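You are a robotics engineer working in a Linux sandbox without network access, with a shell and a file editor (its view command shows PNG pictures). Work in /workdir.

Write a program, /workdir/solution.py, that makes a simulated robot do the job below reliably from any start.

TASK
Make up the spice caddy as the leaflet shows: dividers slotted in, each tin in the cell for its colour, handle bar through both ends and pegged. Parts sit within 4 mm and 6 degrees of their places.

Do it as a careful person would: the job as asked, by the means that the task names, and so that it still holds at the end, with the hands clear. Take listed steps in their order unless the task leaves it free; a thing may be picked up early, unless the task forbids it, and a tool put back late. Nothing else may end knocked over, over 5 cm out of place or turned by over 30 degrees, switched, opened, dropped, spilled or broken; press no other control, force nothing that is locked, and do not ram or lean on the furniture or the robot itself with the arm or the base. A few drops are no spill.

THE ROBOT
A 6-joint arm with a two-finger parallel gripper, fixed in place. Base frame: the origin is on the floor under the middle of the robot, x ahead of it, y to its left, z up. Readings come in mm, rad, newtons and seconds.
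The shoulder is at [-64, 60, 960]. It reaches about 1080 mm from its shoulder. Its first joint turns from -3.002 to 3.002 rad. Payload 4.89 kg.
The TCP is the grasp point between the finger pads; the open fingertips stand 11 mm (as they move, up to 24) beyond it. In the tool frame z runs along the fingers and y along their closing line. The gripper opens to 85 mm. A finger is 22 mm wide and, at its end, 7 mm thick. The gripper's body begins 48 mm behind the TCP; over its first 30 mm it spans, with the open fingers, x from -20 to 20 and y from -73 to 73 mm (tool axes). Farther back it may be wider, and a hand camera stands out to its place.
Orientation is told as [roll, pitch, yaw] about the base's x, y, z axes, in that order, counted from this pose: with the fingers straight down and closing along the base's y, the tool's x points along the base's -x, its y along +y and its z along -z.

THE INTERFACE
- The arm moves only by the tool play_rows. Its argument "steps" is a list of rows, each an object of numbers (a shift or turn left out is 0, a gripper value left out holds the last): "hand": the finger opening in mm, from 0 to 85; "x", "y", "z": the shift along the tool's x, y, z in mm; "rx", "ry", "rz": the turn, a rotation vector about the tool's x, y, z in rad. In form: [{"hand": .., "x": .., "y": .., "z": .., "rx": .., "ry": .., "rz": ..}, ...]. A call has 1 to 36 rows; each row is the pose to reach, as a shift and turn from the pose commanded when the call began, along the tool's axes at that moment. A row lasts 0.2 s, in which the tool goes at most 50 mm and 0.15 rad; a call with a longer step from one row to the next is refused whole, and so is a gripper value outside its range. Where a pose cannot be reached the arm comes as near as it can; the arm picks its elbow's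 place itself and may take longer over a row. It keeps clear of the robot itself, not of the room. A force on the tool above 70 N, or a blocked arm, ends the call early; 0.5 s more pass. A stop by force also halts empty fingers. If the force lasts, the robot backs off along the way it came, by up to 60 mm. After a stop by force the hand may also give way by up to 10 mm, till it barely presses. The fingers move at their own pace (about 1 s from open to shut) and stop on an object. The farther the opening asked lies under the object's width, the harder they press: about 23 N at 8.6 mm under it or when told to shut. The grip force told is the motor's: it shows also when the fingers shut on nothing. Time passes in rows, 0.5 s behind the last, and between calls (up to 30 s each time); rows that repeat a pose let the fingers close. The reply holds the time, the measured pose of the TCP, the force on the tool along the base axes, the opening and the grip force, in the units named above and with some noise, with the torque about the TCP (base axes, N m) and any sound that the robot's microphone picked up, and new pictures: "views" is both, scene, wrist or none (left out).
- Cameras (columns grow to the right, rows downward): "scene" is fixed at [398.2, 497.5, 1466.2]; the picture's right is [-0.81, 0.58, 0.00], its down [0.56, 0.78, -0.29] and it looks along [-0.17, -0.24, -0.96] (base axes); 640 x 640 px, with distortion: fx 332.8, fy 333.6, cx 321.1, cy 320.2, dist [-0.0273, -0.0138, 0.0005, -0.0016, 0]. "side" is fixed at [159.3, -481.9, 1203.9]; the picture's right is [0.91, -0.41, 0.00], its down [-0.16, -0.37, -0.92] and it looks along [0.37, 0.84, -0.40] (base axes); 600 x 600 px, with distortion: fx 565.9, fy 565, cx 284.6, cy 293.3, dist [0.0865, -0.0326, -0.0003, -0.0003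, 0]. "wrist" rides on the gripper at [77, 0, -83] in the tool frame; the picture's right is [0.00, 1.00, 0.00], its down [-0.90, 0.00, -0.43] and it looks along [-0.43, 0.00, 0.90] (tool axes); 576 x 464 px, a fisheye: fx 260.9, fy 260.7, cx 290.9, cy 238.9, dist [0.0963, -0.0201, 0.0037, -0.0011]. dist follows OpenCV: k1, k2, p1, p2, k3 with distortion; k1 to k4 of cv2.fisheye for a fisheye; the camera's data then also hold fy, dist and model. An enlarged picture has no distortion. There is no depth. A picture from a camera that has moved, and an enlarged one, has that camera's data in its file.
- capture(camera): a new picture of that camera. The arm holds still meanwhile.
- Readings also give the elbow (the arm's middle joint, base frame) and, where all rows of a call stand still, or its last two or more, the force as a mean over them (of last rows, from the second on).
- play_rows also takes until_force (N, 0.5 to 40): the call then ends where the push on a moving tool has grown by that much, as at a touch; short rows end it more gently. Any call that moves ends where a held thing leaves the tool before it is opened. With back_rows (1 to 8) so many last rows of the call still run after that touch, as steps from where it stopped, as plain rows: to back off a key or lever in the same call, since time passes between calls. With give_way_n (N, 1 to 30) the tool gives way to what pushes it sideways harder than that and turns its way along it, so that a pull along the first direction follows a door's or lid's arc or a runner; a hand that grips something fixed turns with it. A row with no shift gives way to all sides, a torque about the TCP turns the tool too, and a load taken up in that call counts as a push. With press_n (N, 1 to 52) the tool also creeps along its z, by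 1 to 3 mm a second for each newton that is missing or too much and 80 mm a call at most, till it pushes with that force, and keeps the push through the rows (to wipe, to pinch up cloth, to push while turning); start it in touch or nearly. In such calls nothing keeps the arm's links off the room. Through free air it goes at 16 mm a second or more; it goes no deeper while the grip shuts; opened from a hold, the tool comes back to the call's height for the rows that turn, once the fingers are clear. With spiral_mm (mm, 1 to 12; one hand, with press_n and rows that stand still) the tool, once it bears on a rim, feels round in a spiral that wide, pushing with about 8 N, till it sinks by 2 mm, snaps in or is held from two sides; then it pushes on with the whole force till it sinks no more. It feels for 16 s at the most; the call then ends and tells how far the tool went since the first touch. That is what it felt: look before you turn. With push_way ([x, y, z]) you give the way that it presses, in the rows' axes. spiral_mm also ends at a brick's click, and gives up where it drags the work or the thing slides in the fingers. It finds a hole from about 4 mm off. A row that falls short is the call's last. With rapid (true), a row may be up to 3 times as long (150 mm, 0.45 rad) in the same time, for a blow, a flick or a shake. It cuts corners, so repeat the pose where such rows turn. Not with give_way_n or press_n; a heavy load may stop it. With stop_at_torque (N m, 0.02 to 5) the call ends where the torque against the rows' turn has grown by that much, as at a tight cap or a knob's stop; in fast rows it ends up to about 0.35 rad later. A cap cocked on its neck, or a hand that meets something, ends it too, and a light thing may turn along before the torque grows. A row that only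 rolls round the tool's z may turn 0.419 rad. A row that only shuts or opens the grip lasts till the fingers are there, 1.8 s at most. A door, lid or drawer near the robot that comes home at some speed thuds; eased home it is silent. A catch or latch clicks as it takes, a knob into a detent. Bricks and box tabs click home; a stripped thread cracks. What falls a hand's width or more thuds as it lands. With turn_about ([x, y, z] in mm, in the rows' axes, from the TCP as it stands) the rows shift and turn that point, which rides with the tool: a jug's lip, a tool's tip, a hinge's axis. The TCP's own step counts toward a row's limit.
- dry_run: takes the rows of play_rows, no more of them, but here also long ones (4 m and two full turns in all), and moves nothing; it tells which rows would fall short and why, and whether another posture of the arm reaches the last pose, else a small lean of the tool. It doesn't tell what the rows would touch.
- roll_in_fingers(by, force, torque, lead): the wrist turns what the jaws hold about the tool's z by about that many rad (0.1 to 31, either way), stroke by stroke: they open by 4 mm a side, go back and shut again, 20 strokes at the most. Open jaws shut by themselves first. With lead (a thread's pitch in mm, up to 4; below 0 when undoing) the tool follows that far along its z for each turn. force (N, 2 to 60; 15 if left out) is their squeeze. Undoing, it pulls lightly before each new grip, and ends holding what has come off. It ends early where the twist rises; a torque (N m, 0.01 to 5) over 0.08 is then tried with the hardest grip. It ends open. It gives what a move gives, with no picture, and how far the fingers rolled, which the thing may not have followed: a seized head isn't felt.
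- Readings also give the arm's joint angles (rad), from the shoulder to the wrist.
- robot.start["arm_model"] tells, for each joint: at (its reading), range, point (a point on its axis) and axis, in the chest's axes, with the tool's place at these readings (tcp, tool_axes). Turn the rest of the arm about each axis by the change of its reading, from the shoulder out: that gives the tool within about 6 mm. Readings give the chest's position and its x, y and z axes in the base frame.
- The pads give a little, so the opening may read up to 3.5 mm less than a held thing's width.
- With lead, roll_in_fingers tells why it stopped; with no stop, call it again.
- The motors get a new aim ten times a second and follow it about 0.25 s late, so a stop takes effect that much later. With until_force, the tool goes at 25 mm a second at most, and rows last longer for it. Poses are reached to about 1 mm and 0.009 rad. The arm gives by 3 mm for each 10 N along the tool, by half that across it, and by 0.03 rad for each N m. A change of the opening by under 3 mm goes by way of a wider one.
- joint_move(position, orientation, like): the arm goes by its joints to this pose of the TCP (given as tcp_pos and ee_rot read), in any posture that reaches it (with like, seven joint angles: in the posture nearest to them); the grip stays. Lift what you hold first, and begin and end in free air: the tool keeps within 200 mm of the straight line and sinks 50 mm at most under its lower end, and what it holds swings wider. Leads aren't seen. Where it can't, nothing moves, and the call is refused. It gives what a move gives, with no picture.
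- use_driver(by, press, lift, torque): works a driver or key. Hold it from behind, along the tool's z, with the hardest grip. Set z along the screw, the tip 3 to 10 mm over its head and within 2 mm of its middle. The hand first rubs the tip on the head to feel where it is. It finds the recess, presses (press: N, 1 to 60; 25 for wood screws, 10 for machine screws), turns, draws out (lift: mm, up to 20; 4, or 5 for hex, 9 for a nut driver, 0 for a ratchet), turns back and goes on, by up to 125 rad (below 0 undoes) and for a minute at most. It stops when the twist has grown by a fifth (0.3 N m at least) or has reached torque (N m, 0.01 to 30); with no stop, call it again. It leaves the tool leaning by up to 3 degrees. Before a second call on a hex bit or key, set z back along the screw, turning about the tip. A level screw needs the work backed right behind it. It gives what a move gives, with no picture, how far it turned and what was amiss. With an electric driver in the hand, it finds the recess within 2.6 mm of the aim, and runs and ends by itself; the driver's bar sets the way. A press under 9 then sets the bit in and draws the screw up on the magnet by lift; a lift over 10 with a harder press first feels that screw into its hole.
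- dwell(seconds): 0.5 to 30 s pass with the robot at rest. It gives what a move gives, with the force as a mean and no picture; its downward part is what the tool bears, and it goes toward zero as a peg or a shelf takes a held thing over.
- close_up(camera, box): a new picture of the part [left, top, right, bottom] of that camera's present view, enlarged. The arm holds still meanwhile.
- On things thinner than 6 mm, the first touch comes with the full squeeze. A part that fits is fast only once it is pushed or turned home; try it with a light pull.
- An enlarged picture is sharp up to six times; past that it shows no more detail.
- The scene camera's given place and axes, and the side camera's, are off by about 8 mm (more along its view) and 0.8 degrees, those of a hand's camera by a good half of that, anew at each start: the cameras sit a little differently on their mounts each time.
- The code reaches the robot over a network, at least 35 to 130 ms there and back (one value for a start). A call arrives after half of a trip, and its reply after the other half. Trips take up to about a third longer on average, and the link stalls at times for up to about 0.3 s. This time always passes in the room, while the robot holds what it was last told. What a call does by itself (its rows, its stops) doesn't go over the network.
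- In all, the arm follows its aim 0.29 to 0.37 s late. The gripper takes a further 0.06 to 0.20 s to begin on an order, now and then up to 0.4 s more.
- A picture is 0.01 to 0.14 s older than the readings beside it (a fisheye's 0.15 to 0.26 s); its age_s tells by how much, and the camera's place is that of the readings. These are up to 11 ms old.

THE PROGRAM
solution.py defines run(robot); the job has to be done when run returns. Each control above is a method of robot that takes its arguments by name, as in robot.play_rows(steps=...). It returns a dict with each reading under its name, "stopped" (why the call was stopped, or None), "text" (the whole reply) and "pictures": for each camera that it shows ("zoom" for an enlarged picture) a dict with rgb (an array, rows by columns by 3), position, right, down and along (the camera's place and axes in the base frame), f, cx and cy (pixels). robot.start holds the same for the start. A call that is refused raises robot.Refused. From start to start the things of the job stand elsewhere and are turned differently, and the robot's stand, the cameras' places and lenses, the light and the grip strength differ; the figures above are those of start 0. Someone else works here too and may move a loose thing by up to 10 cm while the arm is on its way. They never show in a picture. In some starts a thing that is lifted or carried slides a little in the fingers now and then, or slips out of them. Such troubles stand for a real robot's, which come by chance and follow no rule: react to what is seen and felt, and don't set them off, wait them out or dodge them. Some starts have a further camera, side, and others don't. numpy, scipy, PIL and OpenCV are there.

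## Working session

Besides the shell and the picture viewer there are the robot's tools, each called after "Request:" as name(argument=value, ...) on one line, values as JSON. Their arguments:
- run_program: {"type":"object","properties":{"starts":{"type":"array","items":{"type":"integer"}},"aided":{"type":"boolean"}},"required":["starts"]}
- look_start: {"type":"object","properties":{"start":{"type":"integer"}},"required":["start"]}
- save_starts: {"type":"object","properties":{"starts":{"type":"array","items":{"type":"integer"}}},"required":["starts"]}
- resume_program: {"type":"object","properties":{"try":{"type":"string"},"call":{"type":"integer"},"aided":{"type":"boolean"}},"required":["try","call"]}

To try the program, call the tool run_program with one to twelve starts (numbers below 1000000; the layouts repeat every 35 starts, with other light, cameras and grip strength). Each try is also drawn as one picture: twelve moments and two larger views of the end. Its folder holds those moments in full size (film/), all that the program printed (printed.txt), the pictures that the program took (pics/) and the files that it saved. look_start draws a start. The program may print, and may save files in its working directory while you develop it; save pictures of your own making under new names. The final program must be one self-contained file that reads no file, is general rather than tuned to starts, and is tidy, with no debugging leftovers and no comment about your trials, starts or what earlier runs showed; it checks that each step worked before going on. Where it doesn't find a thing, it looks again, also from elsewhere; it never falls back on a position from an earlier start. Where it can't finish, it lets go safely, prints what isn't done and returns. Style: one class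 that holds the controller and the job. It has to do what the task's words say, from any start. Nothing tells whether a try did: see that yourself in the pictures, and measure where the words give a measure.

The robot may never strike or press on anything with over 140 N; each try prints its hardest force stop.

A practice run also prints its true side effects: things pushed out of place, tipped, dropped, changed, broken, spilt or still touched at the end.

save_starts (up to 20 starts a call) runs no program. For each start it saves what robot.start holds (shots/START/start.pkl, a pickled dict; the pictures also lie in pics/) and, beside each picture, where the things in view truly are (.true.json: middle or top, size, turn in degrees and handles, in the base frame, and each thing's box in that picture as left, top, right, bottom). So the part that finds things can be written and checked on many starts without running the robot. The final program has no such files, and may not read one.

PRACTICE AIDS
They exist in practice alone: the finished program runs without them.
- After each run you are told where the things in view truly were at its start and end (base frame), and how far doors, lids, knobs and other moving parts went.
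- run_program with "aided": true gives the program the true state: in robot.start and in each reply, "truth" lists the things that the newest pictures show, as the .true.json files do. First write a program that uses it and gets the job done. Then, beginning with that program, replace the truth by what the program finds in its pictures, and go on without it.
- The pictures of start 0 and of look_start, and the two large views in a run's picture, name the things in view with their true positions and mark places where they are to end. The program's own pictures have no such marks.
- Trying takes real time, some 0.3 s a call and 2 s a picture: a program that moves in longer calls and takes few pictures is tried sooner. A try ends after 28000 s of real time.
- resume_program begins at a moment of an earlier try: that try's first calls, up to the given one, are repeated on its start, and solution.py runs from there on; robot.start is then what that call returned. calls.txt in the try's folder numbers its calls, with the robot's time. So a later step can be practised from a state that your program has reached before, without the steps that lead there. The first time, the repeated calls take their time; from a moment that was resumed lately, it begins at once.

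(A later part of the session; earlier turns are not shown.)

Request:
run_program(starts=[258,259,260,261,262,263,264,266])

```text
start 258: the program ran to its end; ended at 1102 s after 504 calls; force stops 0; side effects: none; picture: runs/053_start258/film.png
truly, at the start (base frame, mm): short divider middle [580.0, 602.0, 768.0], turned 0.0 degrees; short divider middle [580.0, 648.0, 768.0], turned 0.0 degrees; short divider middle [580.0, 158.0, 768.0], turned 0.0 degrees; short divider middle [580.0, 112.0, 768.0], turned 0.0 degrees; long divider middle [590.0, 380.0, 768.0], turned -90.0 degrees; black spice tin middle [808.0, 628.0, 790.0], turned -30.0 degrees; green spice tin middle [695.0, 44.0, 790.0], turned -11.0 degrees; pink spice tin middle [828.0, 714.0, 790.0], turned -42.0 degrees; white spice tin middle [812.0, -54.0, 761.0], turned -5.0 degrees; blue spice tin middle [890.0, 106.0, 780.0], turned 134.0 degrees; red spice tin middle [487.0, 246.0, 780.0], turned 67.0 degrees; yellow spice tin middle [691.0, 798.0, 780.0], turned 99.0 degrees; purple spice tin middle [815.0, 119.0, 790.0], turned 104.0 degrees; orange spice tin middle [616.0, 783.0, 780.0], turned 21.0 degrees; teal spice tin middle [540.0, 765.0, 780.0], turned 35.0 degrees; handle bar middle [538.0, 380.0, 768.0], turned -90.0 degrees
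truly, at the end (base frame, mm): short divider middle [711.0, 293.0, 786.0], turned 0.0 degrees; short divider middle [710.0, 409.0, 786.0], turned 0.0 degrees; short divider middle [710.0, 351.0, 786.0], turned 0.0 degrees; short divider middle [710.0, 467.0, 786.0], turned 0.0 degrees; long divider middle [710.0, 380.0, 786.0], turned -90.0 degrees; black spice tin middle [740.0, 496.0, 808.0], turned 24.0 degrees; green spice tin middle [740.0, 439.0, 808.0], turned 43.0 degrees; pink spice tin middle [740.0, 382.0, 808.0], turned -28.0 degrees; white spice tin middle [741.0, 321.0, 808.0], turned 51.0 degrees; blue spice tin middle [741.0, 264.0, 808.0], turned -148.0 degrees; red spice tin middle [681.0, 498.0, 808.0], turned -68.0 degrees; yellow spice tin middle [682.0, 440.0, 808.0], turned 105.0 degrees; purple spice tin middle [680.0, 381.0, 808.0], turned 146.0 degrees; orange spice tin middle [681.0, 323.0, 808.0], turned 22.0 degrees; teal spice tin middle [680.0, 263.0, 808.0], turned -72.0 degrees; handle bar middle [710.0, 379.0, 889.0], turned 90.0 degrees
long divider: it slipped out of the fingers
red tin: it slipped out of the fingers
The caddy is made up.

start 259: the program ran to its end; ended at 1037 s after 455 calls; force stops 0; side effects: none; picture: runs/053_start259/film.png
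truly, at the start (base frame, mm): short divider middle [430.0, 652.0, 768.0], turned 0.0 degrees; short divider middle [430.0, 698.0, 768.0], turned 0.0 degrees; short divider middle [430.0, 208.0, 768.0], turned 0.0 degrees; short divider middle [430.0, 162.0, 768.0], turned 0.0 degrees; long divider middle [440.0, 430.0, 768.0], turned -90.0 degrees; black spice tin middle [564.0, 753.0, 790.0], turned 152.0 degrees; green spice tin middle [469.0, 111.0, 790.0], turned -58.0 degrees; pink spice tin middle [642.0, 866.0, 761.0], turned 172.0 degrees; white spice tin middle [328.0, 93.0, 780.0], turned -68.0 degrees; blue spice tin middle [482.0, 20.0, 780.0], turned 55.0 degrees; red spice tin middle [638.0, 153.0, 790.0], turned -2.0 degrees; yellow spice tin middle [747.0, 707.0, 780.0], turned -129.0 degrees; purple spice tin middle [681.0, 85.0, 790.0], turned -41.0 degrees; orange spice tin middle [491.0, 850.0, 780.0], turned 90.0 degrees; teal spice tin middle [570.0, 660.0, 790.0], turned -104.0 degrees; handle bar middle [325.0, 382.0, 748.0], turned -97.0 degrees
truly, at the end (base frame, mm): short divider middle [560.0, 343.0, 786.0], turned 0.0 degrees; short divider middle [560.0, 517.0, 786.0], turned 0.0 degrees; short divider middle [560.0, 459.0, 786.0], turned 0.0 degrees; short divider middle [560.0, 401.0, 786.0], turned 0.0 degrees; long divider middle [560.0, 430.0, 786.0], turned -90.0 degrees; black spice tin middle [591.0, 546.0, 808.0], turned 23.0 degrees; green spice tin middle [590.0, 489.0, 808.0], turned -4.0 degrees; pink spice tin middle [707.0, 866.0, 762.0], turned -176.0 degrees; white spice tin middle [591.0, 372.0, 808.0], turned -38.0 degrees; blue spice tin middle [591.0, 314.0, 808.0], turned 152.0 degrees; red spice tin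 middle [530.0, 545.0, 808.0], turned 59.0 degrees; yellow spice tin middle [529.0, 487.0, 808.0], turned -117.0 degrees; purple spice tin middle [530.0, 429.0, 808.0], turned 13.0 degrees; orange spice tin middle [531.0, 372.0, 808.0], turned 84.0 degrees; teal spice tin middle [530.0, 313.0, 808.0], turned 154.0 degrees; handle bar middle [325.0, 382.0, 748.0], turned -97.0 degrees
black tin: it slipped out of the fingers
black tin: it slipped out of the fingers
pink tin: no way to take it was found
orange tin: it slipped out of the fingers
pink tin: no way to take it was found
pink tin: no way to take it was found
Stopped: the step with the tin could not be finished
Not in place: pink tin, handle bar, right peg, left peg

start 260: the program ran to its end; ended at 873 s after 435 calls; force stops 0; side effects: none; picture: runs/053_start260/film.png
truly, at the start (base frame, mm): short divider middle [530.0, 452.0, 768.0], turned 0.0 degrees; short divider middle [530.0, 498.0, 768.0], turned 0.0 degrees; short divider middle [530.0, 8.0, 768.0], turned 0.0 degrees; short divider middle [530.0, -38.0, 768.0], turned 0.0 degrees; long divider middle [540.0, 230.0, 768.0], turned -90.0 degrees; black spice tin middle [443.0, 613.0, 780.0], turned -179.0 degrees; green spice tin middle [468.0, -167.0, 780.0], turned 137.0 degrees; pink spice tin middle [632.0, 471.0, 790.0], turned -71.0 degrees; white spice tin middle [838.0, -44.0, 780.0], turned 148.0 degrees; blue spice tin middle [690.0, 34.0, 790.0], turned -177.0 degrees; red spice tin middle [592.0, -164.0, 780.0], turned 6.0 degrees; yellow spice tin middle [523.0, 626.0, 780.0], turned -72.0 degrees; purple spice tin middle [648.0, -48.0, 790.0], turned -156.0 degrees; orange spice tin middle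 [767.0, 480.0, 790.0], turned -147.0 degrees; teal spice tin middle [845.0, 557.0, 761.0], turned 89.0 degrees; handle bar middle [488.0, 230.0, 768.0], turned -90.0 degrees
truly, at the end (base frame, mm): short divider middle [660.0, 143.0, 786.0], turned 180.0 degrees; short divider middle [660.0, 317.0, 786.0], turned 0.0 degrees; short divider middle [660.0, 201.0, 786.0], turned 0.0 degrees; short divider middle [660.0, 259.0, 786.0], turned 0.0 degrees; long divider middle [660.0, 230.0, 786.0], turned 90.0 degrees; black spice tin middle [690.0, 347.0, 808.0], turned 61.0 degrees; green spice tin middle [690.0, 288.0, 808.0], turned -134.0 degrees; pink spice tin middle [691.0, 230.0, 808.0], turned -53.0 degrees; white spice tin middle [690.0, 172.0, 808.0], turned -152.0 degrees; blue spice tin middle [691.0, 114.0, 808.0], turned -22.0 degrees; red spice tin middle [630.0, 346.0, 808.0], turned 96.0 degrees; yellow spice tin middle [630.0, 288.0, 808.0], turned -67.0 degrees; purple spice tin middle [630.0, 231.0, 808.0], turned -79.0 degrees; orange spice tin middle [631.0, 172.0, 808.0], turned -124.0 degrees; teal spice tin middle [630.0, 114.0, 808.0], turned -47.0 degrees; handle bar middle [659.0, 231.0, 889.0], turned -90.0 degrees
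purple tin: it is no longer where it was
The caddy is made up.

start 261: the program ran to its end; ended at 1021 s after 513 calls; force stops 0; side effects: none; picture: runs/053_start261/film.png
truly, at the start (base frame, mm): short divider middle [530.0, 552.0, 768.0], turned 0.0 degrees; short divider middle [530.0, 598.0, 768.0], turned 0.0 degrees; short divider middle [530.0, 108.0, 768.0], turned 0.0 degrees; short divider middle [530.0, 62.0, 768.0], turned 0.0 degrees; long divider middle [540.0, 330.0, 768.0], turned -90.0 degrees; black spice tin middle [674.0, 588.0, 790.0], turned 136.0 degrees; green spice tin middle [620.0, -77.0, 780.0], turned 33.0 degrees; pink spice tin middle [591.0, 721.0, 780.0], turned 46.0 degrees; white spice tin middle [512.0, -65.0, 780.0], turned -158.0 degrees; blue spice tin middle [825.0, 25.0, 780.0], turned -170.0 degrees; red spice tin middle [407.0, 128.0, 780.0], turned -26.0 degrees; yellow spice tin middle [704.0, 763.0, 762.0], turned -4.0 degrees; purple spice tin middle [661.0, 25.0, 790.0], turned -36.0 degrees; orange spice tin middle [860.0, 596.0, 761.0], turned 95.0 degrees; teal spice tin middle [549.0, 750.0, 762.0], turned 175.0 degrees; handle bar middle [488.0, 330.0, 768.0], turned -90.0 degrees
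truly, at the end (base frame, mm): short divider middle [660.0, 243.0, 786.0], turned 0.0 degrees; short divider middle [660.0, 417.0, 786.0], turned 0.0 degrees; short divider middle [661.0, 302.0, 786.0], turned 0.0 degrees; short divider middle [660.0, 360.0, 786.0], turned 0.0 degrees; long divider middle [661.0, 331.0, 786.0], turned -90.0 degrees; black spice tin middle [689.0, 446.0, 808.0], turned -170.0 degrees; green spice tin middle [690.0, 388.0, 808.0], turned 105.0 degrees; pink spice tin middle [691.0, 331.0, 808.0], turned 63.0 degrees; white spice tin middle [691.0, 272.0, 808.0], turned -85.0 degrees; blue spice tin middle [691.0, 216.0, 808.0], turned -86.0 degrees; red spice tin middle [631.0, 447.0, 808.0], turned 34.0 degrees; yellow spice tin middle [630.0, 387.0, 808.0], turned 99.0 degrees; purple spice tin middle [630.0, 330.0, 808.0], turned 24.0 degrees; orange spice tin middle [630.0, 273.0, 808.0], turned -8.0 degrees; teal spice tin middle [630.0, 214.0, 808.0], turned -90.0 degrees; handle bar middle [660.0, 332.0, 889.0], turned 90.0 degrees
teal tin: it slipped out of the fingers
The caddy is made up.

start 262: the program ran to its end; ended at 869 s after 444 calls; force stops 0; side effects: none; picture: runs/053_start262/film.png
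truly, at the start (base frame, mm): short divider middle [553.0, -267.0, 768.0], turned -45.0 degrees; short divider middle [585.0, -235.0, 768.0], turned -45.0 degrees; short divider middle [239.0, -581.0, 768.0], turned -45.0 degrees; short divider middle [206.0, -614.0, 768.0], turned -45.0 degrees; long divider middle [403.0, -431.0, 768.0], turned -135.0 degrees; black spice tin middle [769.0, -221.0, 780.0], turned -20.0 degrees; green spice tin middle [196.0, -782.0, 780.0], turned -86.0 degrees; pink spice tin middle [763.0, -364.0, 790.0], turned 49.0 degrees; white spice tin middle [55.0, -624.0, 780.0], turned 148.0 degrees; blue spice tin middle [411.0, -740.0, 790.0], turned 78.0 degrees; red spice tin middle [113.0, -697.0, 780.0], turned 174.0 degrees; yellow spice tin middle [696.0, -112.0, 761.0], turned 132.0 degrees; purple spice tin middle [263.0, -882.0, 761.0], turned -45.0 degrees; orange spice tin middle [538.0, -139.0, 780.0], turned -51.0 degrees; teal spice tin middle [604.0, -561.0, 790.0], turned 127.0 degrees; handle bar middle [366.0, -395.0, 768.0], turned -135.0 degrees
truly, at the end (base frame, mm): short divider middle [508.0, -496.0, 786.0], turned -45.0 degrees; short divider middle [549.0, -455.0, 786.0], turned 135.0 degrees; short divider middle [467.0, -537.0, 786.0], turned -45.0 degrees; short divider middle [426.0, -578.0, 786.0], turned 135.0 degrees; long divider middle [487.0, -517.0, 786.0], turned -135.0 degrees; black spice tin middle [592.0, -455.0, 808.0], turned -115.0 degrees; green spice tin middle [549.0, -498.0, 808.0], turned -92.0 degrees; pink spice tin middle [509.0, -538.0, 808.0], turned -5.0 degrees; white spice tin middle [468.0, -580.0, 808.0], turned 160.0 degrees; blue spice tin middle [426.0, -620.0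, 808.0], turned 7.0 degrees; red spice tin middle [548.0, -413.0, 808.0], turned -72.0 degrees; yellow spice tin middle [509.0, -454.0, 808.0], turned 150.0 degrees; purple spice tin middle [466.0, -495.0, 808.0], turned 122.0 degrees; orange spice tin middle [426.0, -537.0, 808.0], turned -111.0 degrees; teal spice tin middle [385.0, -578.0, 808.0], turned 80.0 degrees; handle bar middle [487.0, -517.0, 889.0], turned 45.0 degrees
The caddy is made up.

start 263: the program ran to its end; ended at 974 s after 485 calls; force stops 0; side effects: none; picture: runs/053_start263/film.png
truly, at the start (base frame, mm): short divider middle [480.0, 702.0, 768.0], turned 0.0 degrees; short divider middle [480.0, 748.0, 768.0], turned 0.0 degrees; short divider middle [480.0, 258.0, 768.0], turned 0.0 degrees; short divider middle [480.0, 212.0, 768.0], turned 0.0 degrees; long divider middle [490.0, 480.0, 768.0], turned -90.0 degrees; black spice tin middle [372.0, 840.0, 780.0], turned 105.0 degrees; green spice tin middle [533.0, 146.0, 790.0], turned -36.0 degrees; pink spice tin middle [607.0, 709.0, 790.0], turned 97.0 degrees; white spice tin middle [749.0, 60.0, 761.0], turned 9.0 degrees; blue spice tin middle [688.0, 274.0, 790.0], turned -106.0 degrees; red spice tin middle [720.0, 474.0, 790.0], turned 75.0 degrees; yellow spice tin middle [680.0, 828.0, 790.0], turned -151.0 degrees; purple spice tin middle [419.0, 90.0, 780.0], turned -83.0 degrees; orange spice tin middle [511.0, 910.0, 761.0], turned -174.0 degrees; teal spice tin middle [772.0, 763.0, 780.0], turned -112.0 degrees; handle bar middle [438.0, 480.0, 768.0], turned -90.0 degrees
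truly, at the end (base frame, mm): short divider middle [610.0, 509.0, 786.0], turned 0.0 degrees; short divider middle [610.0, 567.0, 786.0], turned 0.0 degrees; short divider middle [610.0, 394.0, 786.0], turned 0.0 degrees; short divider middle [610.0, 452.0, 786.0], turned 0.0 degrees; long divider middle [610.0, 481.0, 786.0], turned -90.0 degrees; black spice tin middle [640.0, 597.0, 808.0], turned 123.0 degrees; green spice tin middle [641.0, 539.0, 808.0], turned 6.0 degrees; pink spice tin middle [641.0, 480.0, 808.0], turned 96.0 degrees; white spice tin middle [641.0, 423.0, 808.0], turned 163.0 degrees; blue spice tin middle [642.0, 365.0, 808.0], turned -16.0 degrees; red spice tin middle [580.0, 596.0, 808.0], turned 111.0 degrees; yellow spice tin middle [580.0, 538.0, 808.0], turned -158.0 degrees; purple spice tin middle [582.0, 479.0, 808.0], turned -24.0 degrees; orange spice tin middle [580.0, 422.0, 808.0], turned -12.0 degrees; teal spice tin middle [580.0, 365.0, 808.0], turned -50.0 degrees; handle bar middle [610.0, 482.0, 889.0], turned 90.0 degrees
purple tin: it is no longer where it was
left peg: the fingers met something on their way to it
The caddy is made up.

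start 264: the program ran to its end; ended at 838 s after 414 calls; force stops 0; side effects: none; picture: runs/053_start264/film.png
truly, at the start (base frame, mm): short divider middle [480.0, 602.0, 768.0], turned 0.0 degrees; short divider middle [480.0, 648.0, 768.0], turned 0.0 degrees; short divider middle [480.0, 158.0, 768.0], turned 0.0 degrees; short divider middle [480.0, 112.0, 768.0], turned 0.0 degrees; long divider middle [490.0, 380.0, 768.0], turned -90.0 degrees; black spice tin middle [723.0, 406.0, 790.0], turned 75.0 degrees; green spice tin middle [663.0, 24.0, 790.0], turned 3.0 degrees; pink spice tin middle [596.0, 785.0, 780.0], turned -157.0 degrees; white spice tin middle [767.0, 67.0, 780.0], turned -125.0 degrees; blue spice tin middle [631.0, 140.0, 790.0], turned -62.0 degrees; red spice tin middle [387.0, 49.0, 780.0], turned 163.0 degrees; yellow spice tin middle [684.0, 683.0, 790.0], turned 61.0 degrees; purple spice tin middle [539.0, -23.0, 780.0], turned 175.0 degrees; orange spice tin middle [689.0, 765.0, 780.0], turned 42.0 degrees; teal spice tin middle [463.0, 775.0, 780.0], turned 81.0 degrees; handle bar middle [438.0, 380.0, 768.0], turned -90.0 degrees
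truly, at the end (base frame, mm): short divider middle [611.0, 293.0, 786.0], turned 180.0 degrees; short divider middle [610.0, 467.0, 786.0], turned 0.0 degrees; short divider middle [610.0, 351.0, 786.0], turned 0.0 degrees; short divider middle [610.0, 408.0, 786.0], turned 0.0 degrees; long divider middle [610.0, 379.0, 786.0], turned -90.0 degrees; black spice tin middle [640.0, 496.0, 808.0], turned 141.0 degrees; green spice tin middle [640.0, 438.0, 808.0], turned 63.0 degrees; pink spice tin middle [640.0, 380.0, 808.0], turned -152.0 degrees; white spice tin middle [640.0, 322.0, 808.0], turned -71.0 degrees; blue spice tin middle [640.0, 264.0, 808.0], turned 17.0 degrees; red spice tin middle [581.0, 496.0, 808.0], turned -116.0 degrees; yellow spice tin middle [581.0, 438.0, 808.0], turned 73.0 degrees; purple spice tin middle [581.0, 380.0, 808.0], turned 145.0 degrees; orange spice tin middle [581.0, 322.0, 808.0], turned 54.0 degrees; teal spice tin middle [580.0, 264.0, 808.0], turned -33.0 degrees; handle bar middle [609.0, 379.0, 889.0], turned 90.0 degrees
The caddy is made up.

start 266: the program ran to its end; ended at 1455 s after 690 calls; force stops 0; side effects: none; picture: runs/053_start266/film.png
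truly, at the start (base frame, mm): short divider middle [480.0, 602.0, 768.0], turned 0.0 degrees; short divider middle [480.0, 648.0, 768.0], turned 0.0 degrees; short divider middle [480.0, 158.0, 768.0], turned 0.0 degrees; short divider middle [480.0, 112.0, 768.0], turned 0.0 degrees; long divider middle [490.0, 380.0, 768.0], turned -90.0 degrees; black spice tin middle [654.0, 782.0, 780.0], turned -117.0 degrees; green spice tin middle [612.0, -52.0, 761.0], turned -8.0 degrees; pink spice tin middle [785.0, 684.0, 780.0], turned -82.0 degrees; white spice tin middle [507.0, -9.0, 780.0], turned -93.0 degrees; blue spice tin middle [764.0, 24.0, 780.0], turned -81.0 degrees; red spice tin middle [689.0, -16.0, 780.0], turned -115.0 degrees; yellow spice tin middle [358.0, 666.0, 780.0], turned 174.0 degrees; purple spice tin middle [616.0, 92.0, 790.0], turned 174.0 degrees; orange spice tin middle [712.0, 682.0, 790.0], turned 137.0 degrees; teal spice tin middle [506.0, 771.0, 780.0], turned -27.0 degrees; handle bar middle [438.0, 380.0, 768.0], turned -90.0 degrees
truly, at the end (base frame, mm): short divider middle [610.0, 293.0, 786.0], turned 179.0 degrees; short divider middle [612.0, 467.0, 786.0], turned -1.0 degrees; short divider middle [611.0, 351.0, 786.0], turned -1.0 degrees; short divider middle [611.0, 409.0, 786.0], turned -1.0 degrees; long divider middle [611.0, 380.0, 786.0], turned -91.0 degrees; black spice tin middle [643.0, 497.0, 808.0], turned -82.0 degrees; green spice tin middle [644.0, 437.0, 808.0], turned 65.0 degrees; pink spice tin middle [643.0, 380.0, 808.0], turned -59.0 degrees; white spice tin middle [642.0, 322.0, 808.0], turned -32.0 degrees; blue spice tin middle [640.0, 264.0, 808.0], turned 9.0 degrees; red spice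 tin middle [583.0, 497.0, 808.0], turned -43.0 degrees; yellow spice tin middle [581.0, 438.0, 808.0], turned 170.0 degrees; purple spice tin middle [581.0, 380.0, 808.0], turned -133.0 degrees; orange spice tin middle [581.0, 322.0, 808.0], turned 149.0 degrees; teal spice tin middle [579.0, 265.0, 808.0], turned -141.0 degrees; handle bar middle [612.0, 381.0, 889.0], turned 89.0 degrees
short divider 4: it slipped out of the fingers
short divider 4: it did not go in
short divider 4: it did not go in
short divider 4: it is no longer where it was
The caddy is made up.
```

```bash
cd /workdir/w; python3 - <<'E'
import glob,cv2,numpy as np
T=[]
for s in (258,260,261,262,263,264,266):
    F=sorted(glob.glob(f'/workdir/runs/053_start{s}/pics/*.png'),key=lambda f:int(f.split('/')[-1].split('_')[0]))
    for f in (F[-5],F[-2]):
        im=cv2.resize(cv2.imread(f),(330,330),interpolation=cv2.INTER_AREA); cv2.putText(im,str(s),(3,16),0,.55,(0,255,0),2); T.append(im)
T+=[T[0]*0]*(-len(T)%4)
cv2.imwrite('m.png',np.vstack([np.hstack(T[i:i+4]) for i in range(0,len(T),4)]))
E
cat t60.py | head -30
```

```text
from lib import *
import json
def rawviews(run,j):
    d='/workdir/runs/'+run
    calls=[l.split() for l in open(d+'/calls.txt')]; pc=[int(c[0]) for c in calls if c[3] in('capture','close_up')]
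    F=sorted(glob.glob(d+'/pics/*.png'),key=lambda f:int(f.split('/')[-1].split('_')[0])); F=dict(zip(pc,F[len(F)-len(pc):]))
    def get(n,w=16):
        c=json.load(open(F[n][:-3]+'json')); c['rgb']=cv2.imread(F[n])[...,::-1]
        v=make_view(c); v.pose=inverse(j.work)@v.told@j.mount; v.cast=j.cast; mask_hand(v,w,j.mount,2.5); v.tool=inverse(j.work)@v.told@inverse(CAMERA); v.file=F[n].split('/')[-1]; return v
    return F,get
if __name__=='__main__':
    j=state('046_start210'); F,get=rawviews('045_start210',j)
    for n in F:
        if 325<=n<=482:
            v=get(n)
            if 'wrist' in v.file: continue
            best=max((fit_shape([v],lambda e:CADDY_OUTLINE,pose(y*Y),(6,4,2.5,1.5,1),[5,5,.4,0,0,.02],moved(CADDY,pose(y*Y))) for y in range(0,70,8)),key=lambda r:r[1])
            print(n,v.file[:3],six(v.tool@pose(rotation=TOOL_DOWN))[:5].round(),'| caddy',best[0][:2,3],round(best[1],2))
```

View /workdir/w/m.png

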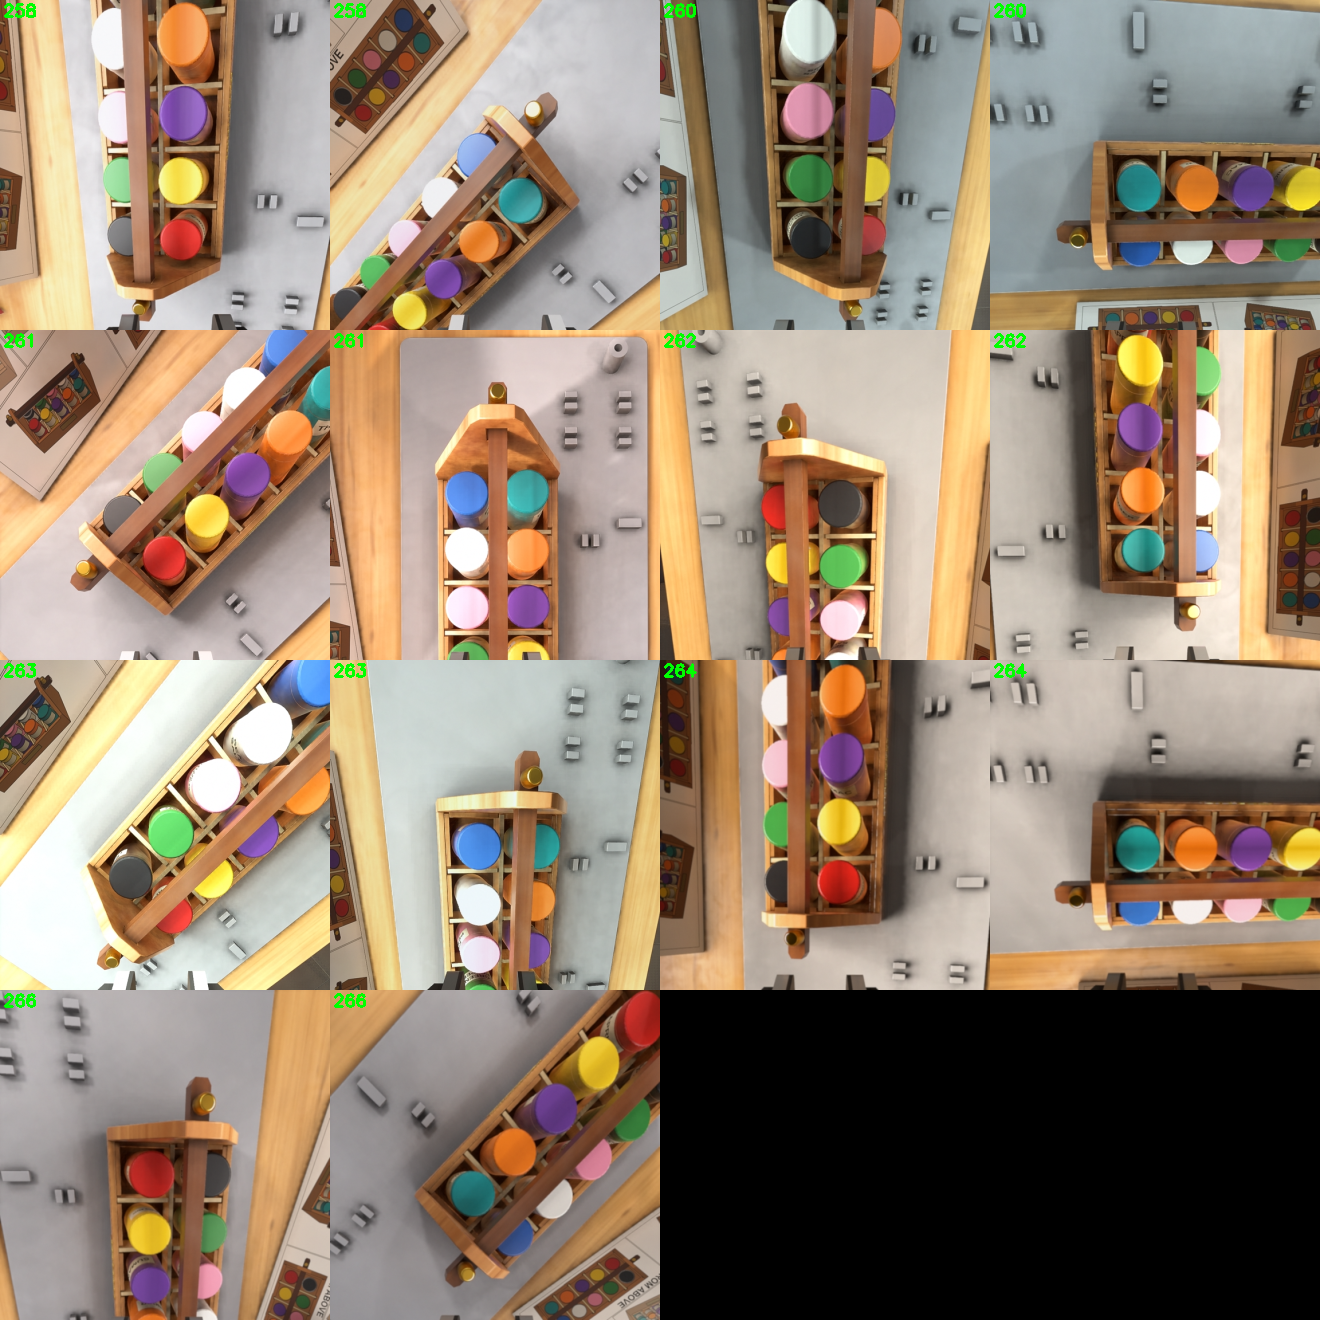

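View /workdir/runs/053_start259/film.png

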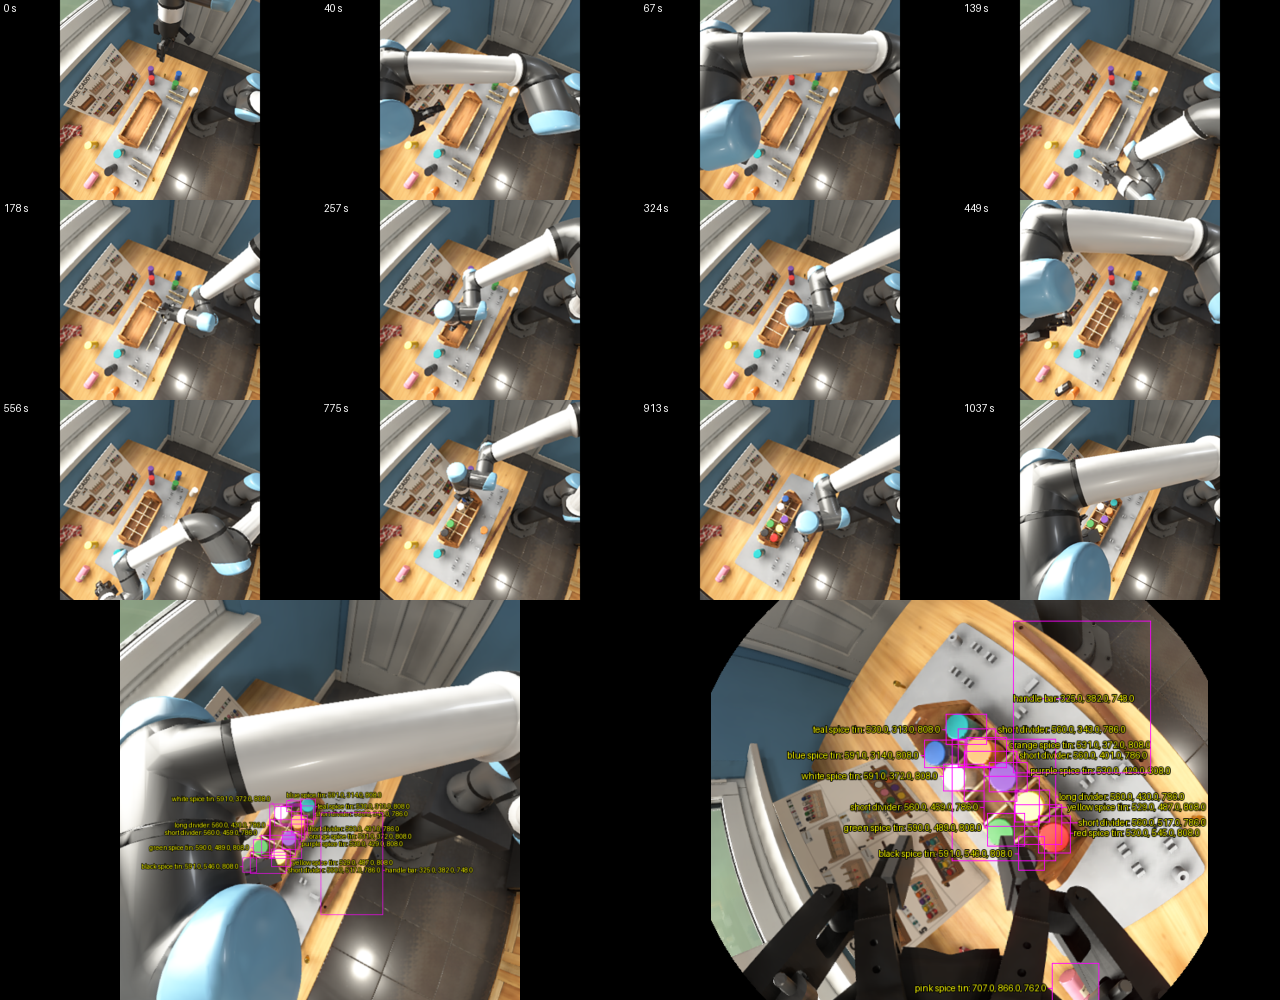

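Request:
run_program(starts=[267,268,269,270,271,272,273,274])

```text
start 267: the program ran to its end; ended at 1009 s after 469 calls; force stops 0; side effects: none; picture: runs/054_start267/film.png
truly, at the start (base frame, mm): short divider middle [430.0, 652.0, 768.0], turned 0.0 degrees; short divider middle [430.0, 698.0, 768.0], turned 0.0 degrees; short divider middle [430.0, 208.0, 768.0], turned 0.0 degrees; short divider middle [430.0, 162.0, 768.0], turned 0.0 degrees; long divider middle [440.0, 430.0, 768.0], turned -90.0 degrees; black spice tin middle [541.0, 754.0, 790.0], turned -56.0 degrees; green spice tin middle [592.0, -1.0, 762.0], turned -179.0 degrees; pink spice tin middle [748.0, 667.0, 762.0], turned 86.0 degrees; white spice tin middle [461.0, 35.0, 780.0], turned -67.0 degrees; blue spice tin middle [676.0, 156.0, 790.0], turned -35.0 degrees; red spice tin middle [577.0, 182.0, 790.0], turned -23.0 degrees; yellow spice tin middle [573.0, 836.0, 780.0], turned -133.0 degrees; purple spice tin middle [764.0, 84.0, 761.0], turned -88.0 degrees; orange spice tin middle [307.0, 607.0, 780.0], turned 176.0 degrees; teal spice tin middle [661.0, 777.0, 790.0], turned 62.0 degrees; handle bar middle [388.0, 430.0, 768.0], turned -90.0 degrees
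truly, at the end (base frame, mm): short divider middle [560.0, 518.0, 786.0], turned 180.0 degrees; short divider middle [560.0, 343.0, 786.0], turned -180.0 degrees; short divider middle [560.0, 401.0, 786.0], turned 0.0 degrees; short divider middle [560.0, 459.0, 786.0], turned 0.0 degrees; long divider middle [560.0, 431.0, 786.0], turned -90.0 degrees; black spice tin middle [591.0, 547.0, 808.0], turned -26.0 degrees; green spice tin middle [592.0, 488.0, 808.0], turned -8.0 degrees; pink spice tin middle [592.0, 431.0, 808.0], turned 108.0 degrees; white spice tin middle [591.0, 373.0, 808.0], turned -8.0 degrees; blue spice tin middle [591.0, 313.0, 808.0], turned 43.0 degrees; red spice tin middle [531.0, 545.0, 808.0], turned 31.0 degrees; yellow spice tin middle [531.0, 487.0, 808.0], turned -133.0 degrees; purple spice tin middle [531.0, 431.0, 808.0], turned -32.0 degrees; orange spice tin middle [528.0, 372.0, 808.0], turned 172.0 degrees; teal spice tin middle [530.0, 314.0, 808.0], turned -48.0 degrees; handle bar middle [560.0, 431.0, 889.0], turned 90.0 degrees
pink tin: it slipped out of the fingers
The caddy is made up.

start 268: the program ran to its end; ended at 1051 s after 530 calls; force stops 0; side effects: none; picture: runs/054_start268/film.png
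truly, at the start (base frame, mm): short divider middle [624.0, -197.0, 768.0], turned -45.0 degrees; short divider middle [656.0, -164.0, 768.0], turned -45.0 degrees; short divider middle [310.0, -511.0, 768.0], turned -45.0 degrees; short divider middle [277.0, -543.0, 768.0], turned -45.0 degrees; long divider middle [474.0, -361.0, 768.0], turned -135.0 degrees; black spice tin middle [581.0, -75.0, 780.0], turned 10.0 degrees; green spice tin middle [225.0, -667.0, 780.0], turned 36.0 degrees; pink spice tin middle [801.0, -332.0, 790.0], turned -34.0 degrees; white spice tin middle [322.0, -758.0, 780.0], turned 169.0 degrees; blue spice tin middle [434.0, -693.0, 790.0], turned -136.0 degrees; red spice tin middle [482.0, -648.0, 790.0], turned -144.0 degrees; yellow spice tin middle [787.0, -94.0, 780.0], turned 151.0 degrees; purple spice tin middle [405.0, -859.0, 761.0], turned -173.0 degrees; orange spice tin middle [716.0, -295.0, 790.0], turned 176.0 degrees; teal spice tin middle [876.0, -305.0, 790.0], turned 116.0 degrees; handle bar middle [437.0, -324.0, 768.0], turned -135.0 degrees
truly, at the end (base frame, mm): short divider middle [579.0, -426.0, 786.0], turned -45.0 degrees; short divider middle [620.0, -385.0, 786.0], turned 135.0 degrees; short divider middle [537.0, -466.0, 786.0], turned -45.0 degrees; short divider middle [497.0, -507.0, 786.0], turned 135.0 degrees; long divider middle [558.0, -446.0, 786.0], turned -135.0 degrees; black spice tin middle [662.0, -385.0, 808.0], turned -92.0 degrees; green spice tin middle [621.0, -427.0, 808.0], turned 30.0 degrees; pink spice tin middle [580.0, -468.0, 808.0], turned -93.0 degrees; white spice tin middle [538.0, -510.0, 808.0], turned 157.0 degrees; blue spice tin middle [498.0, -550.0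, 808.0], turned -23.0 degrees; red spice tin middle [621.0, -343.0, 808.0], turned -81.0 degrees; yellow spice tin middle [579.0, -385.0, 808.0], turned 73.0 degrees; purple spice tin middle [538.0, -425.0, 808.0], turned -134.0 degrees; orange spice tin middle [497.0, -466.0, 808.0], turned 65.0 degrees; teal spice tin middle [456.0, -506.0, 808.0], turned 38.0 degrees; handle bar middle [557.0, -447.0, 889.0], turned 45.0 degrees
long divider: it did not go in
orange tin: the fingers did not close on it as planned
The caddy is made up.

start 269: the program ran to its end; ended at 927 s after 462 calls; force stops 0; side effects: none; picture: runs/054_start269/film.png
truly, at the start (base frame, mm): short divider middle [630.0, 52.0, 768.0], turned 0.0 degrees; short divider middle [630.0, 98.0, 768.0], turned 0.0 degrees; short divider middle [630.0, -392.0, 768.0], turned 0.0 degrees; short divider middle [630.0, -438.0, 768.0], turned 0.0 degrees; long divider middle [640.0, -170.0, 768.0], turned -90.0 degrees; black spice tin middle [629.0, 213.0, 780.0], turned 174.0 degrees; green spice tin middle [757.0, -506.0, 790.0], turned -11.0 degrees; pink spice tin middle [809.0, 98.0, 790.0], turned 48.0 degrees; white spice tin middle [780.0, -414.0, 790.0], turned -32.0 degrees; blue spice tin middle [666.0, -580.0, 780.0], turned 160.0 degrees; red spice tin middle [939.0, -450.0, 780.0], turned -10.0 degrees; yellow spice tin middle [532.0, 145.0, 780.0], turned -40.0 degrees; purple spice tin middle [526.0, -362.0, 780.0], turned 18.0 degrees; orange spice tin middle [775.0, 168.0, 790.0], turned 2.0 degrees; teal spice tin middle [952.0, 126.0, 762.0], turned 93.0 degrees; handle bar middle [588.0, -170.0, 768.0], turned -90.0 degrees
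truly, at the end (base frame, mm): short divider middle [760.0, -140.0, 786.0], turned 0.0 degrees; short divider middle [760.0, -83.0, 786.0], turned 180.0 degrees; short divider middle [760.0, -198.0, 786.0], turned 0.0 degrees; short divider middle [760.0, -256.0, 786.0], turned 0.0 degrees; long divider middle [760.0, -170.0, 786.0], turned -90.0 degrees; black spice tin middle [791.0, -54.0, 808.0], turned 90.0 degrees; green spice tin middle [792.0, -112.0, 808.0], turned -16.0 degrees; pink spice tin middle [791.0, -170.0, 808.0], turned 0.0 degrees; white spice tin middle [791.0, -227.0, 808.0], turned -38.0 degrees; blue spice tin middle [791.0, -286.0, 808.0], turned 123.0 degrees; red spice tin middle [731.0, -53.0, 808.0], turned 81.0 degrees; yellow spice tin middle [730.0, -112.0, 808.0], turned -88.0 degrees; purple spice tin middle [731.0, -170.0, 808.0], turned 24.0 degrees; orange spice tin middle [730.0, -228.0, 808.0], turned -46.0 degrees; teal spice tin middle [730.0, -286.0, 808.0], turned -165.0 degrees; handle bar middle [760.0, -169.0, 889.0], turned 90.0 degrees
The caddy is made up.

start 270: the program ran to its end; ended at 2709 s after 901 calls; force stops 0; side effects: sc tin white on the floor; picture: runs/054_start270/film.png
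truly, at the start (base frame, mm): short divider middle [530.0, 552.0, 768.0], turned 0.0 degrees; short divider middle [530.0, 598.0, 768.0], turned 0.0 degrees; short divider middle [530.0, 108.0, 768.0], turned 0.0 degrees; short divider middle [530.0, 62.0, 768.0], turned 0.0 degrees; long divider middle [540.0, 330.0, 768.0], turned -90.0 degrees; black spice tin middle [693.0, 548.0, 790.0], turned -151.0 degrees; green spice tin middle [407.0, 93.0, 780.0], turned 101.0 degrees; pink spice tin middle [540.0, 734.0, 780.0], turned -24.0 degrees; white spice tin middle [431.0, 223.0, 780.0], turned -56.0 degrees; blue spice tin middle [756.0, -104.0, 761.0], turned 180.0 degrees; red spice tin middle [639.0, -73.0, 780.0], turned -174.0 degrees; yellow spice tin middle [663.0, 728.0, 780.0], turned -111.0 degrees; purple spice tin middle [653.0, 62.0, 790.0], turned 123.0 degrees; orange spice tin middle [404.0, 521.0, 780.0], turned -88.0 degrees; teal spice tin middle [756.0, 665.0, 790.0], turned 132.0 degrees; handle bar middle [488.0, 330.0, 768.0], turned -90.0 degrees
truly, at the end (base frame, mm): short divider middle [659.0, 300.0, 786.0], turned 0.0 degrees; short divider middle [659.0, 416.0, 786.0], turned 0.0 degrees; short divider middle [660.0, 242.0, 786.0], turned 0.0 degrees; short divider middle [659.0, 358.0, 786.0], turned 0.0 degrees; long divider middle [659.0, 329.0, 786.0], turned -90.0 degrees; black spice tin middle [689.0, 445.0, 808.0], turned -163.0 degrees; green spice tin middle [690.0, 388.0, 808.0], turned 156.0 degrees; pink spice tin middle [690.0, 329.0, 808.0], turned -24.0 degrees; white spice tin middle [-389.0, 1476.0, 22.0], turned -76.0 degrees; blue spice tin middle [690.0, 213.0, 808.0], turned -134.0 degrees; red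 spice tin middle [629.0, 446.0, 808.0], turned -96.0 degrees; yellow spice tin middle [631.0, 387.0, 808.0], turned -104.0 degrees; purple spice tin middle [631.0, 329.0, 808.0], turned 81.0 degrees; orange spice tin middle [629.0, 272.0, 808.0], turned -82.0 degrees; teal spice tin middle [631.0, 212.0, 808.0], turned 40.0 degrees; handle bar middle [488.0, 330.0, 768.0], turned -90.0 degrees
short divider 1: it slipped out of the fingers
short divider 3: it slipped out of the fingers
short divider 4: the fingers met something on their way to it
short divider 4: the fingers met something on their way to it
short divider 4: the fingers met something on their way to it
short divider 4: the fingers met something on their way to it
short divider 4: the fingers met something on their way to it
short divider 4: the fingers met something on their way to it
short divider 4: it had to be drawn clear
short divider 4: it did not go in
white tin: it slipped out of the fingers
white tin: it was not found
blue tin: it slipped out of the fingers
teal tin: it slipped out of the fingers
white tin: it was not found
white tin: it was not found
Stopped: the step with the tin could not be finished
Not in place: white tin, handle bar, right peg, left peg

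start 271: the program ran to its end; ended at 949 s after 468 calls; force stops 0; side effects: none; picture: runs/054_start271/film.png
truly, at the start (base frame, mm): short divider middle [530.0, 702.0, 768.0], turned 0.0 degrees; short divider middle [530.0, 748.0, 768.0], turned 0.0 degrees; short divider middle [530.0, 258.0, 768.0], turned 0.0 degrees; short divider middle [530.0, 212.0, 768.0], turned 0.0 degrees; long divider middle [540.0, 480.0, 768.0], turned -90.0 degrees; black spice tin middle [571.0, 865.0, 780.0], turned -171.0 degrees; green spice tin middle [461.0, 131.0, 790.0], turned 179.0 degrees; pink spice tin middle [477.0, 803.0, 790.0], turned 156.0 degrees; white spice tin middle [574.0, 65.0, 762.0], turned 180.0 degrees; blue spice tin middle [741.0, 221.0, 790.0], turned 28.0 degrees; red spice tin middle [708.0, 74.0, 780.0], turned 114.0 degrees; yellow spice tin middle [649.0, 708.0, 790.0], turned 102.0 degrees; purple spice tin middle [864.0, 93.0, 762.0], turned -97.0 degrees; orange spice tin middle [417.0, 703.0, 780.0], turned 125.0 degrees; teal spice tin middle [664.0, 829.0, 790.0], turned -90.0 degrees; handle bar middle [488.0, 480.0, 768.0], turned -90.0 degrees
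truly, at the end (base frame, mm): short divider middle [660.0, 509.0, 786.0], turned 0.0 degrees; short divider middle [660.0, 567.0, 786.0], turned 180.0 degrees; short divider middle [660.0, 451.0, 786.0], turned 0.0 degrees; short divider middle [660.0, 393.0, 786.0], turned 180.0 degrees; long divider middle [660.0, 479.0, 786.0], turned -90.0 degrees; black spice tin middle [691.0, 596.0, 808.0], turned -154.0 degrees; green spice tin middle [690.0, 538.0, 808.0], turned -133.0 degrees; pink spice tin middle [691.0, 480.0, 808.0], turned 156.0 degrees; white spice tin middle [691.0, 423.0, 808.0], turned 42.0 degrees; blue spice tin middle [690.0, 364.0, 808.0], turned 100.0 degrees; red spice tin middle [630.0, 596.0, 808.0], turned -179.0 degrees; yellow spice tin middle [629.0, 537.0, 808.0], turned -6.0 degrees; purple spice tin middle [631.0, 481.0, 808.0], turned -72.0 degrees; orange spice tin middle [630.0, 422.0, 808.0], turned 119.0 degrees; teal spice tin middle [630.0, 363.0, 808.0], turned 155.0 degrees; handle bar middle [660.0, 479.0, 889.0], turned 90.0 degrees
The caddy is made up.

start 272: the program ran to its end; ended at 797 s after 397 calls; force stops 0; side effects: none; picture: runs/054_start272/film.png
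truly, at the start (base frame, mm): short divider middle [480.0, 602.0, 768.0], turned 0.0 degrees; short divider middle [480.0, 648.0, 768.0], turned 0.0 degrees; short divider middle [480.0, 158.0, 768.0], turned 0.0 degrees; short divider middle [480.0, 112.0, 768.0], turned 0.0 degrees; long divider middle [490.0, 380.0, 768.0], turned -90.0 degrees; black spice tin middle [552.0, 768.0, 780.0], turned -71.0 degrees; green spice tin middle [580.0, -12.0, 780.0], turned 19.0 degrees; pink spice tin middle [709.0, 633.0, 790.0], turned -168.0 degrees; white spice tin middle [600.0, 91.0, 790.0], turned 162.0 degrees; blue spice tin middle [769.0, 109.0, 780.0], turned -159.0 degrees; red spice tin middle [709.0, -15.0, 780.0], turned 80.0 degrees; yellow spice tin middle [350.0, 699.0, 761.0], turned 92.0 degrees; purple spice tin middle [697.0, 84.0, 790.0], turned -85.0 degrees; orange spice tin middle [784.0, 655.0, 780.0], turned 94.0 degrees; teal spice tin middle [712.0, 710.0, 790.0], turned 81.0 degrees; handle bar middle [380.0, 391.0, 748.0], turned 93.0 degrees
truly, at the end (base frame, mm): short divider middle [611.0, 293.0, 786.0], turned 0.0 degrees; short divider middle [610.0, 467.0, 786.0], turned 0.0 degrees; short divider middle [610.0, 351.0, 786.0], turned 0.0 degrees; short divider middle [610.0, 408.0, 786.0], turned 0.0 degrees; long divider middle [610.0, 380.0, 786.0], turned -90.0 degrees; black spice tin middle [640.0, 497.0, 808.0], turned -41.0 degrees; green spice tin middle [641.0, 437.0, 808.0], turned 85.0 degrees; pink spice tin middle [640.0, 379.0, 808.0], turned -151.0 degrees; white spice tin middle [641.0, 322.0, 808.0], turned -144.0 degrees; blue spice tin middle [641.0, 263.0, 808.0], turned -81.0 degrees; red spice tin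 middle [580.0, 495.0, 808.0], turned 152.0 degrees; yellow spice tin middle [582.0, 439.0, 808.0], turned -53.0 degrees; purple spice tin middle [582.0, 380.0, 808.0], turned -127.0 degrees; orange spice tin middle [581.0, 322.0, 808.0], turned 106.0 degrees; teal spice tin middle [581.0, 264.0, 808.0], turned -26.0 degrees; handle bar middle [610.0, 381.0, 889.0], turned -90.0 degrees
The caddy is made up.

start 273: the program ran to its end; ended at 917 s after 472 calls; force stops 0; side effects: none; picture: runs/054_start273/film.png
truly, at the start (base frame, mm): short divider middle [530.0, 552.0, 768.0], turned 0.0 degrees; short divider middle [530.0, 598.0, 768.0], turned 0.0 degrees; short divider middle [530.0, 108.0, 768.0], turned 0.0 degrees; short divider middle [530.0, 62.0, 768.0], turned 0.0 degrees; long divider middle [540.0, 330.0, 768.0], turned -90.0 degrees; black spice tin middle [539.0, 727.0, 780.0], turned 90.0 degrees; green spice tin middle [772.0, 256.0, 790.0], turned 101.0 degrees; pink spice tin middle [824.0, 659.0, 780.0], turned -121.0 degrees; white spice tin middle [652.0, -58.0, 780.0], turned -56.0 degrees; blue spice tin middle [749.0, 21.0, 790.0], turned 154.0 degrees; red spice tin middle [660.0, 104.0, 790.0], turned -82.0 degrees; yellow spice tin middle [669.0, 686.0, 790.0], turned 43.0 degrees; purple spice tin middle [426.0, 57.0, 780.0], turned -27.0 degrees; orange spice tin middle [402.0, 534.0, 780.0], turned -58.0 degrees; teal spice tin middle [768.0, 480.0, 790.0], turned -177.0 degrees; handle bar middle [488.0, 330.0, 768.0], turned -90.0 degrees
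truly, at the end (base frame, mm): short divider middle [660.0, 360.0, 786.0], turned 0.0 degrees; short divider middle [660.0, 243.0, 786.0], turned 0.0 degrees; short divider middle [660.0, 301.0, 786.0], turned 0.0 degrees; short divider middle [660.0, 417.0, 786.0], turned -180.0 degrees; long divider middle [661.0, 330.0, 786.0], turned -90.0 degrees; black spice tin middle [689.0, 446.0, 808.0], turned 132.0 degrees; green spice tin middle [690.0, 388.0, 808.0], turned 136.0 degrees; pink spice tin middle [690.0, 329.0, 808.0], turned -109.0 degrees; white spice tin middle [691.0, 272.0, 808.0], turned 11.0 degrees; blue spice tin middle [692.0, 214.0, 808.0], turned -118.0 degrees; red spice tin middle [630.0, 447.0, 808.0], turned 26.0 degrees; yellow spice tin middle [630.0, 388.0, 808.0], turned 55.0 degrees; purple spice tin middle [631.0, 330.0, 808.0], turned -62.0 degrees; orange spice tin middle [630.0, 273.0, 808.0], turned -58.0 degrees; teal spice tin middle [631.0, 213.0, 808.0], turned 99.0 degrees; handle bar middle [660.0, 330.0, 889.0], turned 90.0 degrees
blue tin: the fingers did not close on it as planned
The caddy is made up.

start 274: the program ran to its end; ended at 879 s after 426 calls; force stops 0; side effects: none; picture: runs/054_start274/film.png
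truly, at the start (base frame, mm): short divider middle [480.0, 552.0, 768.0], turned 0.0 degrees; short divider middle [480.0, 598.0, 768.0], turned 0.0 degrees; short divider middle [480.0, 108.0, 768.0], turned 0.0 degrees; short divider middle [480.0, 62.0, 768.0], turned 0.0 degrees; long divider middle [490.0, 330.0, 768.0], turned -90.0 degrees; black spice tin middle [357.0, 432.0, 780.0], turned -98.0 degrees; green spice tin middle [588.0, 33.0, 790.0], turned 128.0 degrees; pink spice tin middle [791.0, 591.0, 780.0], turned 55.0 degrees; white spice tin middle [705.0, 130.0, 790.0], turned -104.0 degrees; blue spice tin middle [715.0, -105.0, 761.0], turned 1.0 degrees; red spice tin middle [770.0, 38.0, 780.0], turned 105.0 degrees; yellow spice tin middle [366.0, 594.0, 780.0], turned -9.0 degrees; purple spice tin middle [503.0, -22.0, 790.0], turned 154.0 degrees; orange spice tin middle [505.0, 720.0, 780.0], turned -169.0 degrees; teal spice tin middle [722.0, 492.0, 790.0], turned -19.0 degrees; handle bar middle [438.0, 330.0, 768.0], turned -90.0 degrees
truly, at the end (base frame, mm): short divider middle [610.0, 243.0, 786.0], turned 180.0 degrees; short divider middle [610.0, 417.0, 786.0], turned 0.0 degrees; short divider middle [610.0, 301.0, 786.0], turned 0.0 degrees; short divider middle [610.0, 359.0, 786.0], turned 0.0 degrees; long divider middle [610.0, 329.0, 786.0], turned -90.0 degrees; black spice tin middle [640.0, 446.0, 808.0], turned -50.0 degrees; green spice tin middle [640.0, 388.0, 808.0], turned -172.0 degrees; pink spice tin middle [642.0, 331.0, 808.0], turned 79.0 degrees; white spice tin middle [640.0, 272.0, 808.0], turned -56.0 degrees; blue spice tin middle [641.0, 213.0, 808.0], turned 24.0 degrees; red spice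 tin middle [579.0, 447.0, 808.0], turned 170.0 degrees; yellow spice tin middle [581.0, 389.0, 808.0], turned -13.0 degrees; purple spice tin middle [581.0, 329.0, 808.0], turned -141.0 degrees; orange spice tin middle [579.0, 271.0, 808.0], turned 95.0 degrees; teal spice tin middle [580.0, 214.0, 808.0], turned -109.0 degrees; handle bar middle [610.0, 331.0, 889.0], turned 90.0 degrees
yellow tin: it is no longer where it was
The caddy is made up.
```

```bash
cd /workdir/w; python3 - <<'E'
import glob,cv2,numpy as np
T=[]
for s in (267,268,269,271,272,273,274):
    F=sorted(glob.glob(f'/workdir/runs/054_start{s}/pics/*.png'),key=lambda f:int(f.split('/')[-1].split('_')[0]))
    for f in (F[-5],F[-2]):
        im=cv2.resize(cv2.imread(f),(330,330),interpolation=cv2.INTER_AREA); cv2.putText(im,str(s),(3,16),0,.55,(0,255,0),2); T.append(im)
T+=[T[0]*0]*(-len(T)%4)
cv2.imwrite('m.png',np.vstack([np.hstack(T[i:i+4]) for i in range(0,len(T),4)]))
E
cmp ../solution.py /tmp/final1.py && echo same; ls ../runs/054_start270 ../runs/054_start270/film
```

```text
same
../runs/054_start270:
calls.txt
film
film.png
pics
printed.txt
solution.py

../runs/054_start270/film:
00_0s.png
01_42s.png
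02_126s.png
03_209s.png
04_327s.png
05_581s.png
06_970s.png
07_1342s.png
08_1660s.png
09_1960s.png
10_2421s.png
11_2709s.png
```

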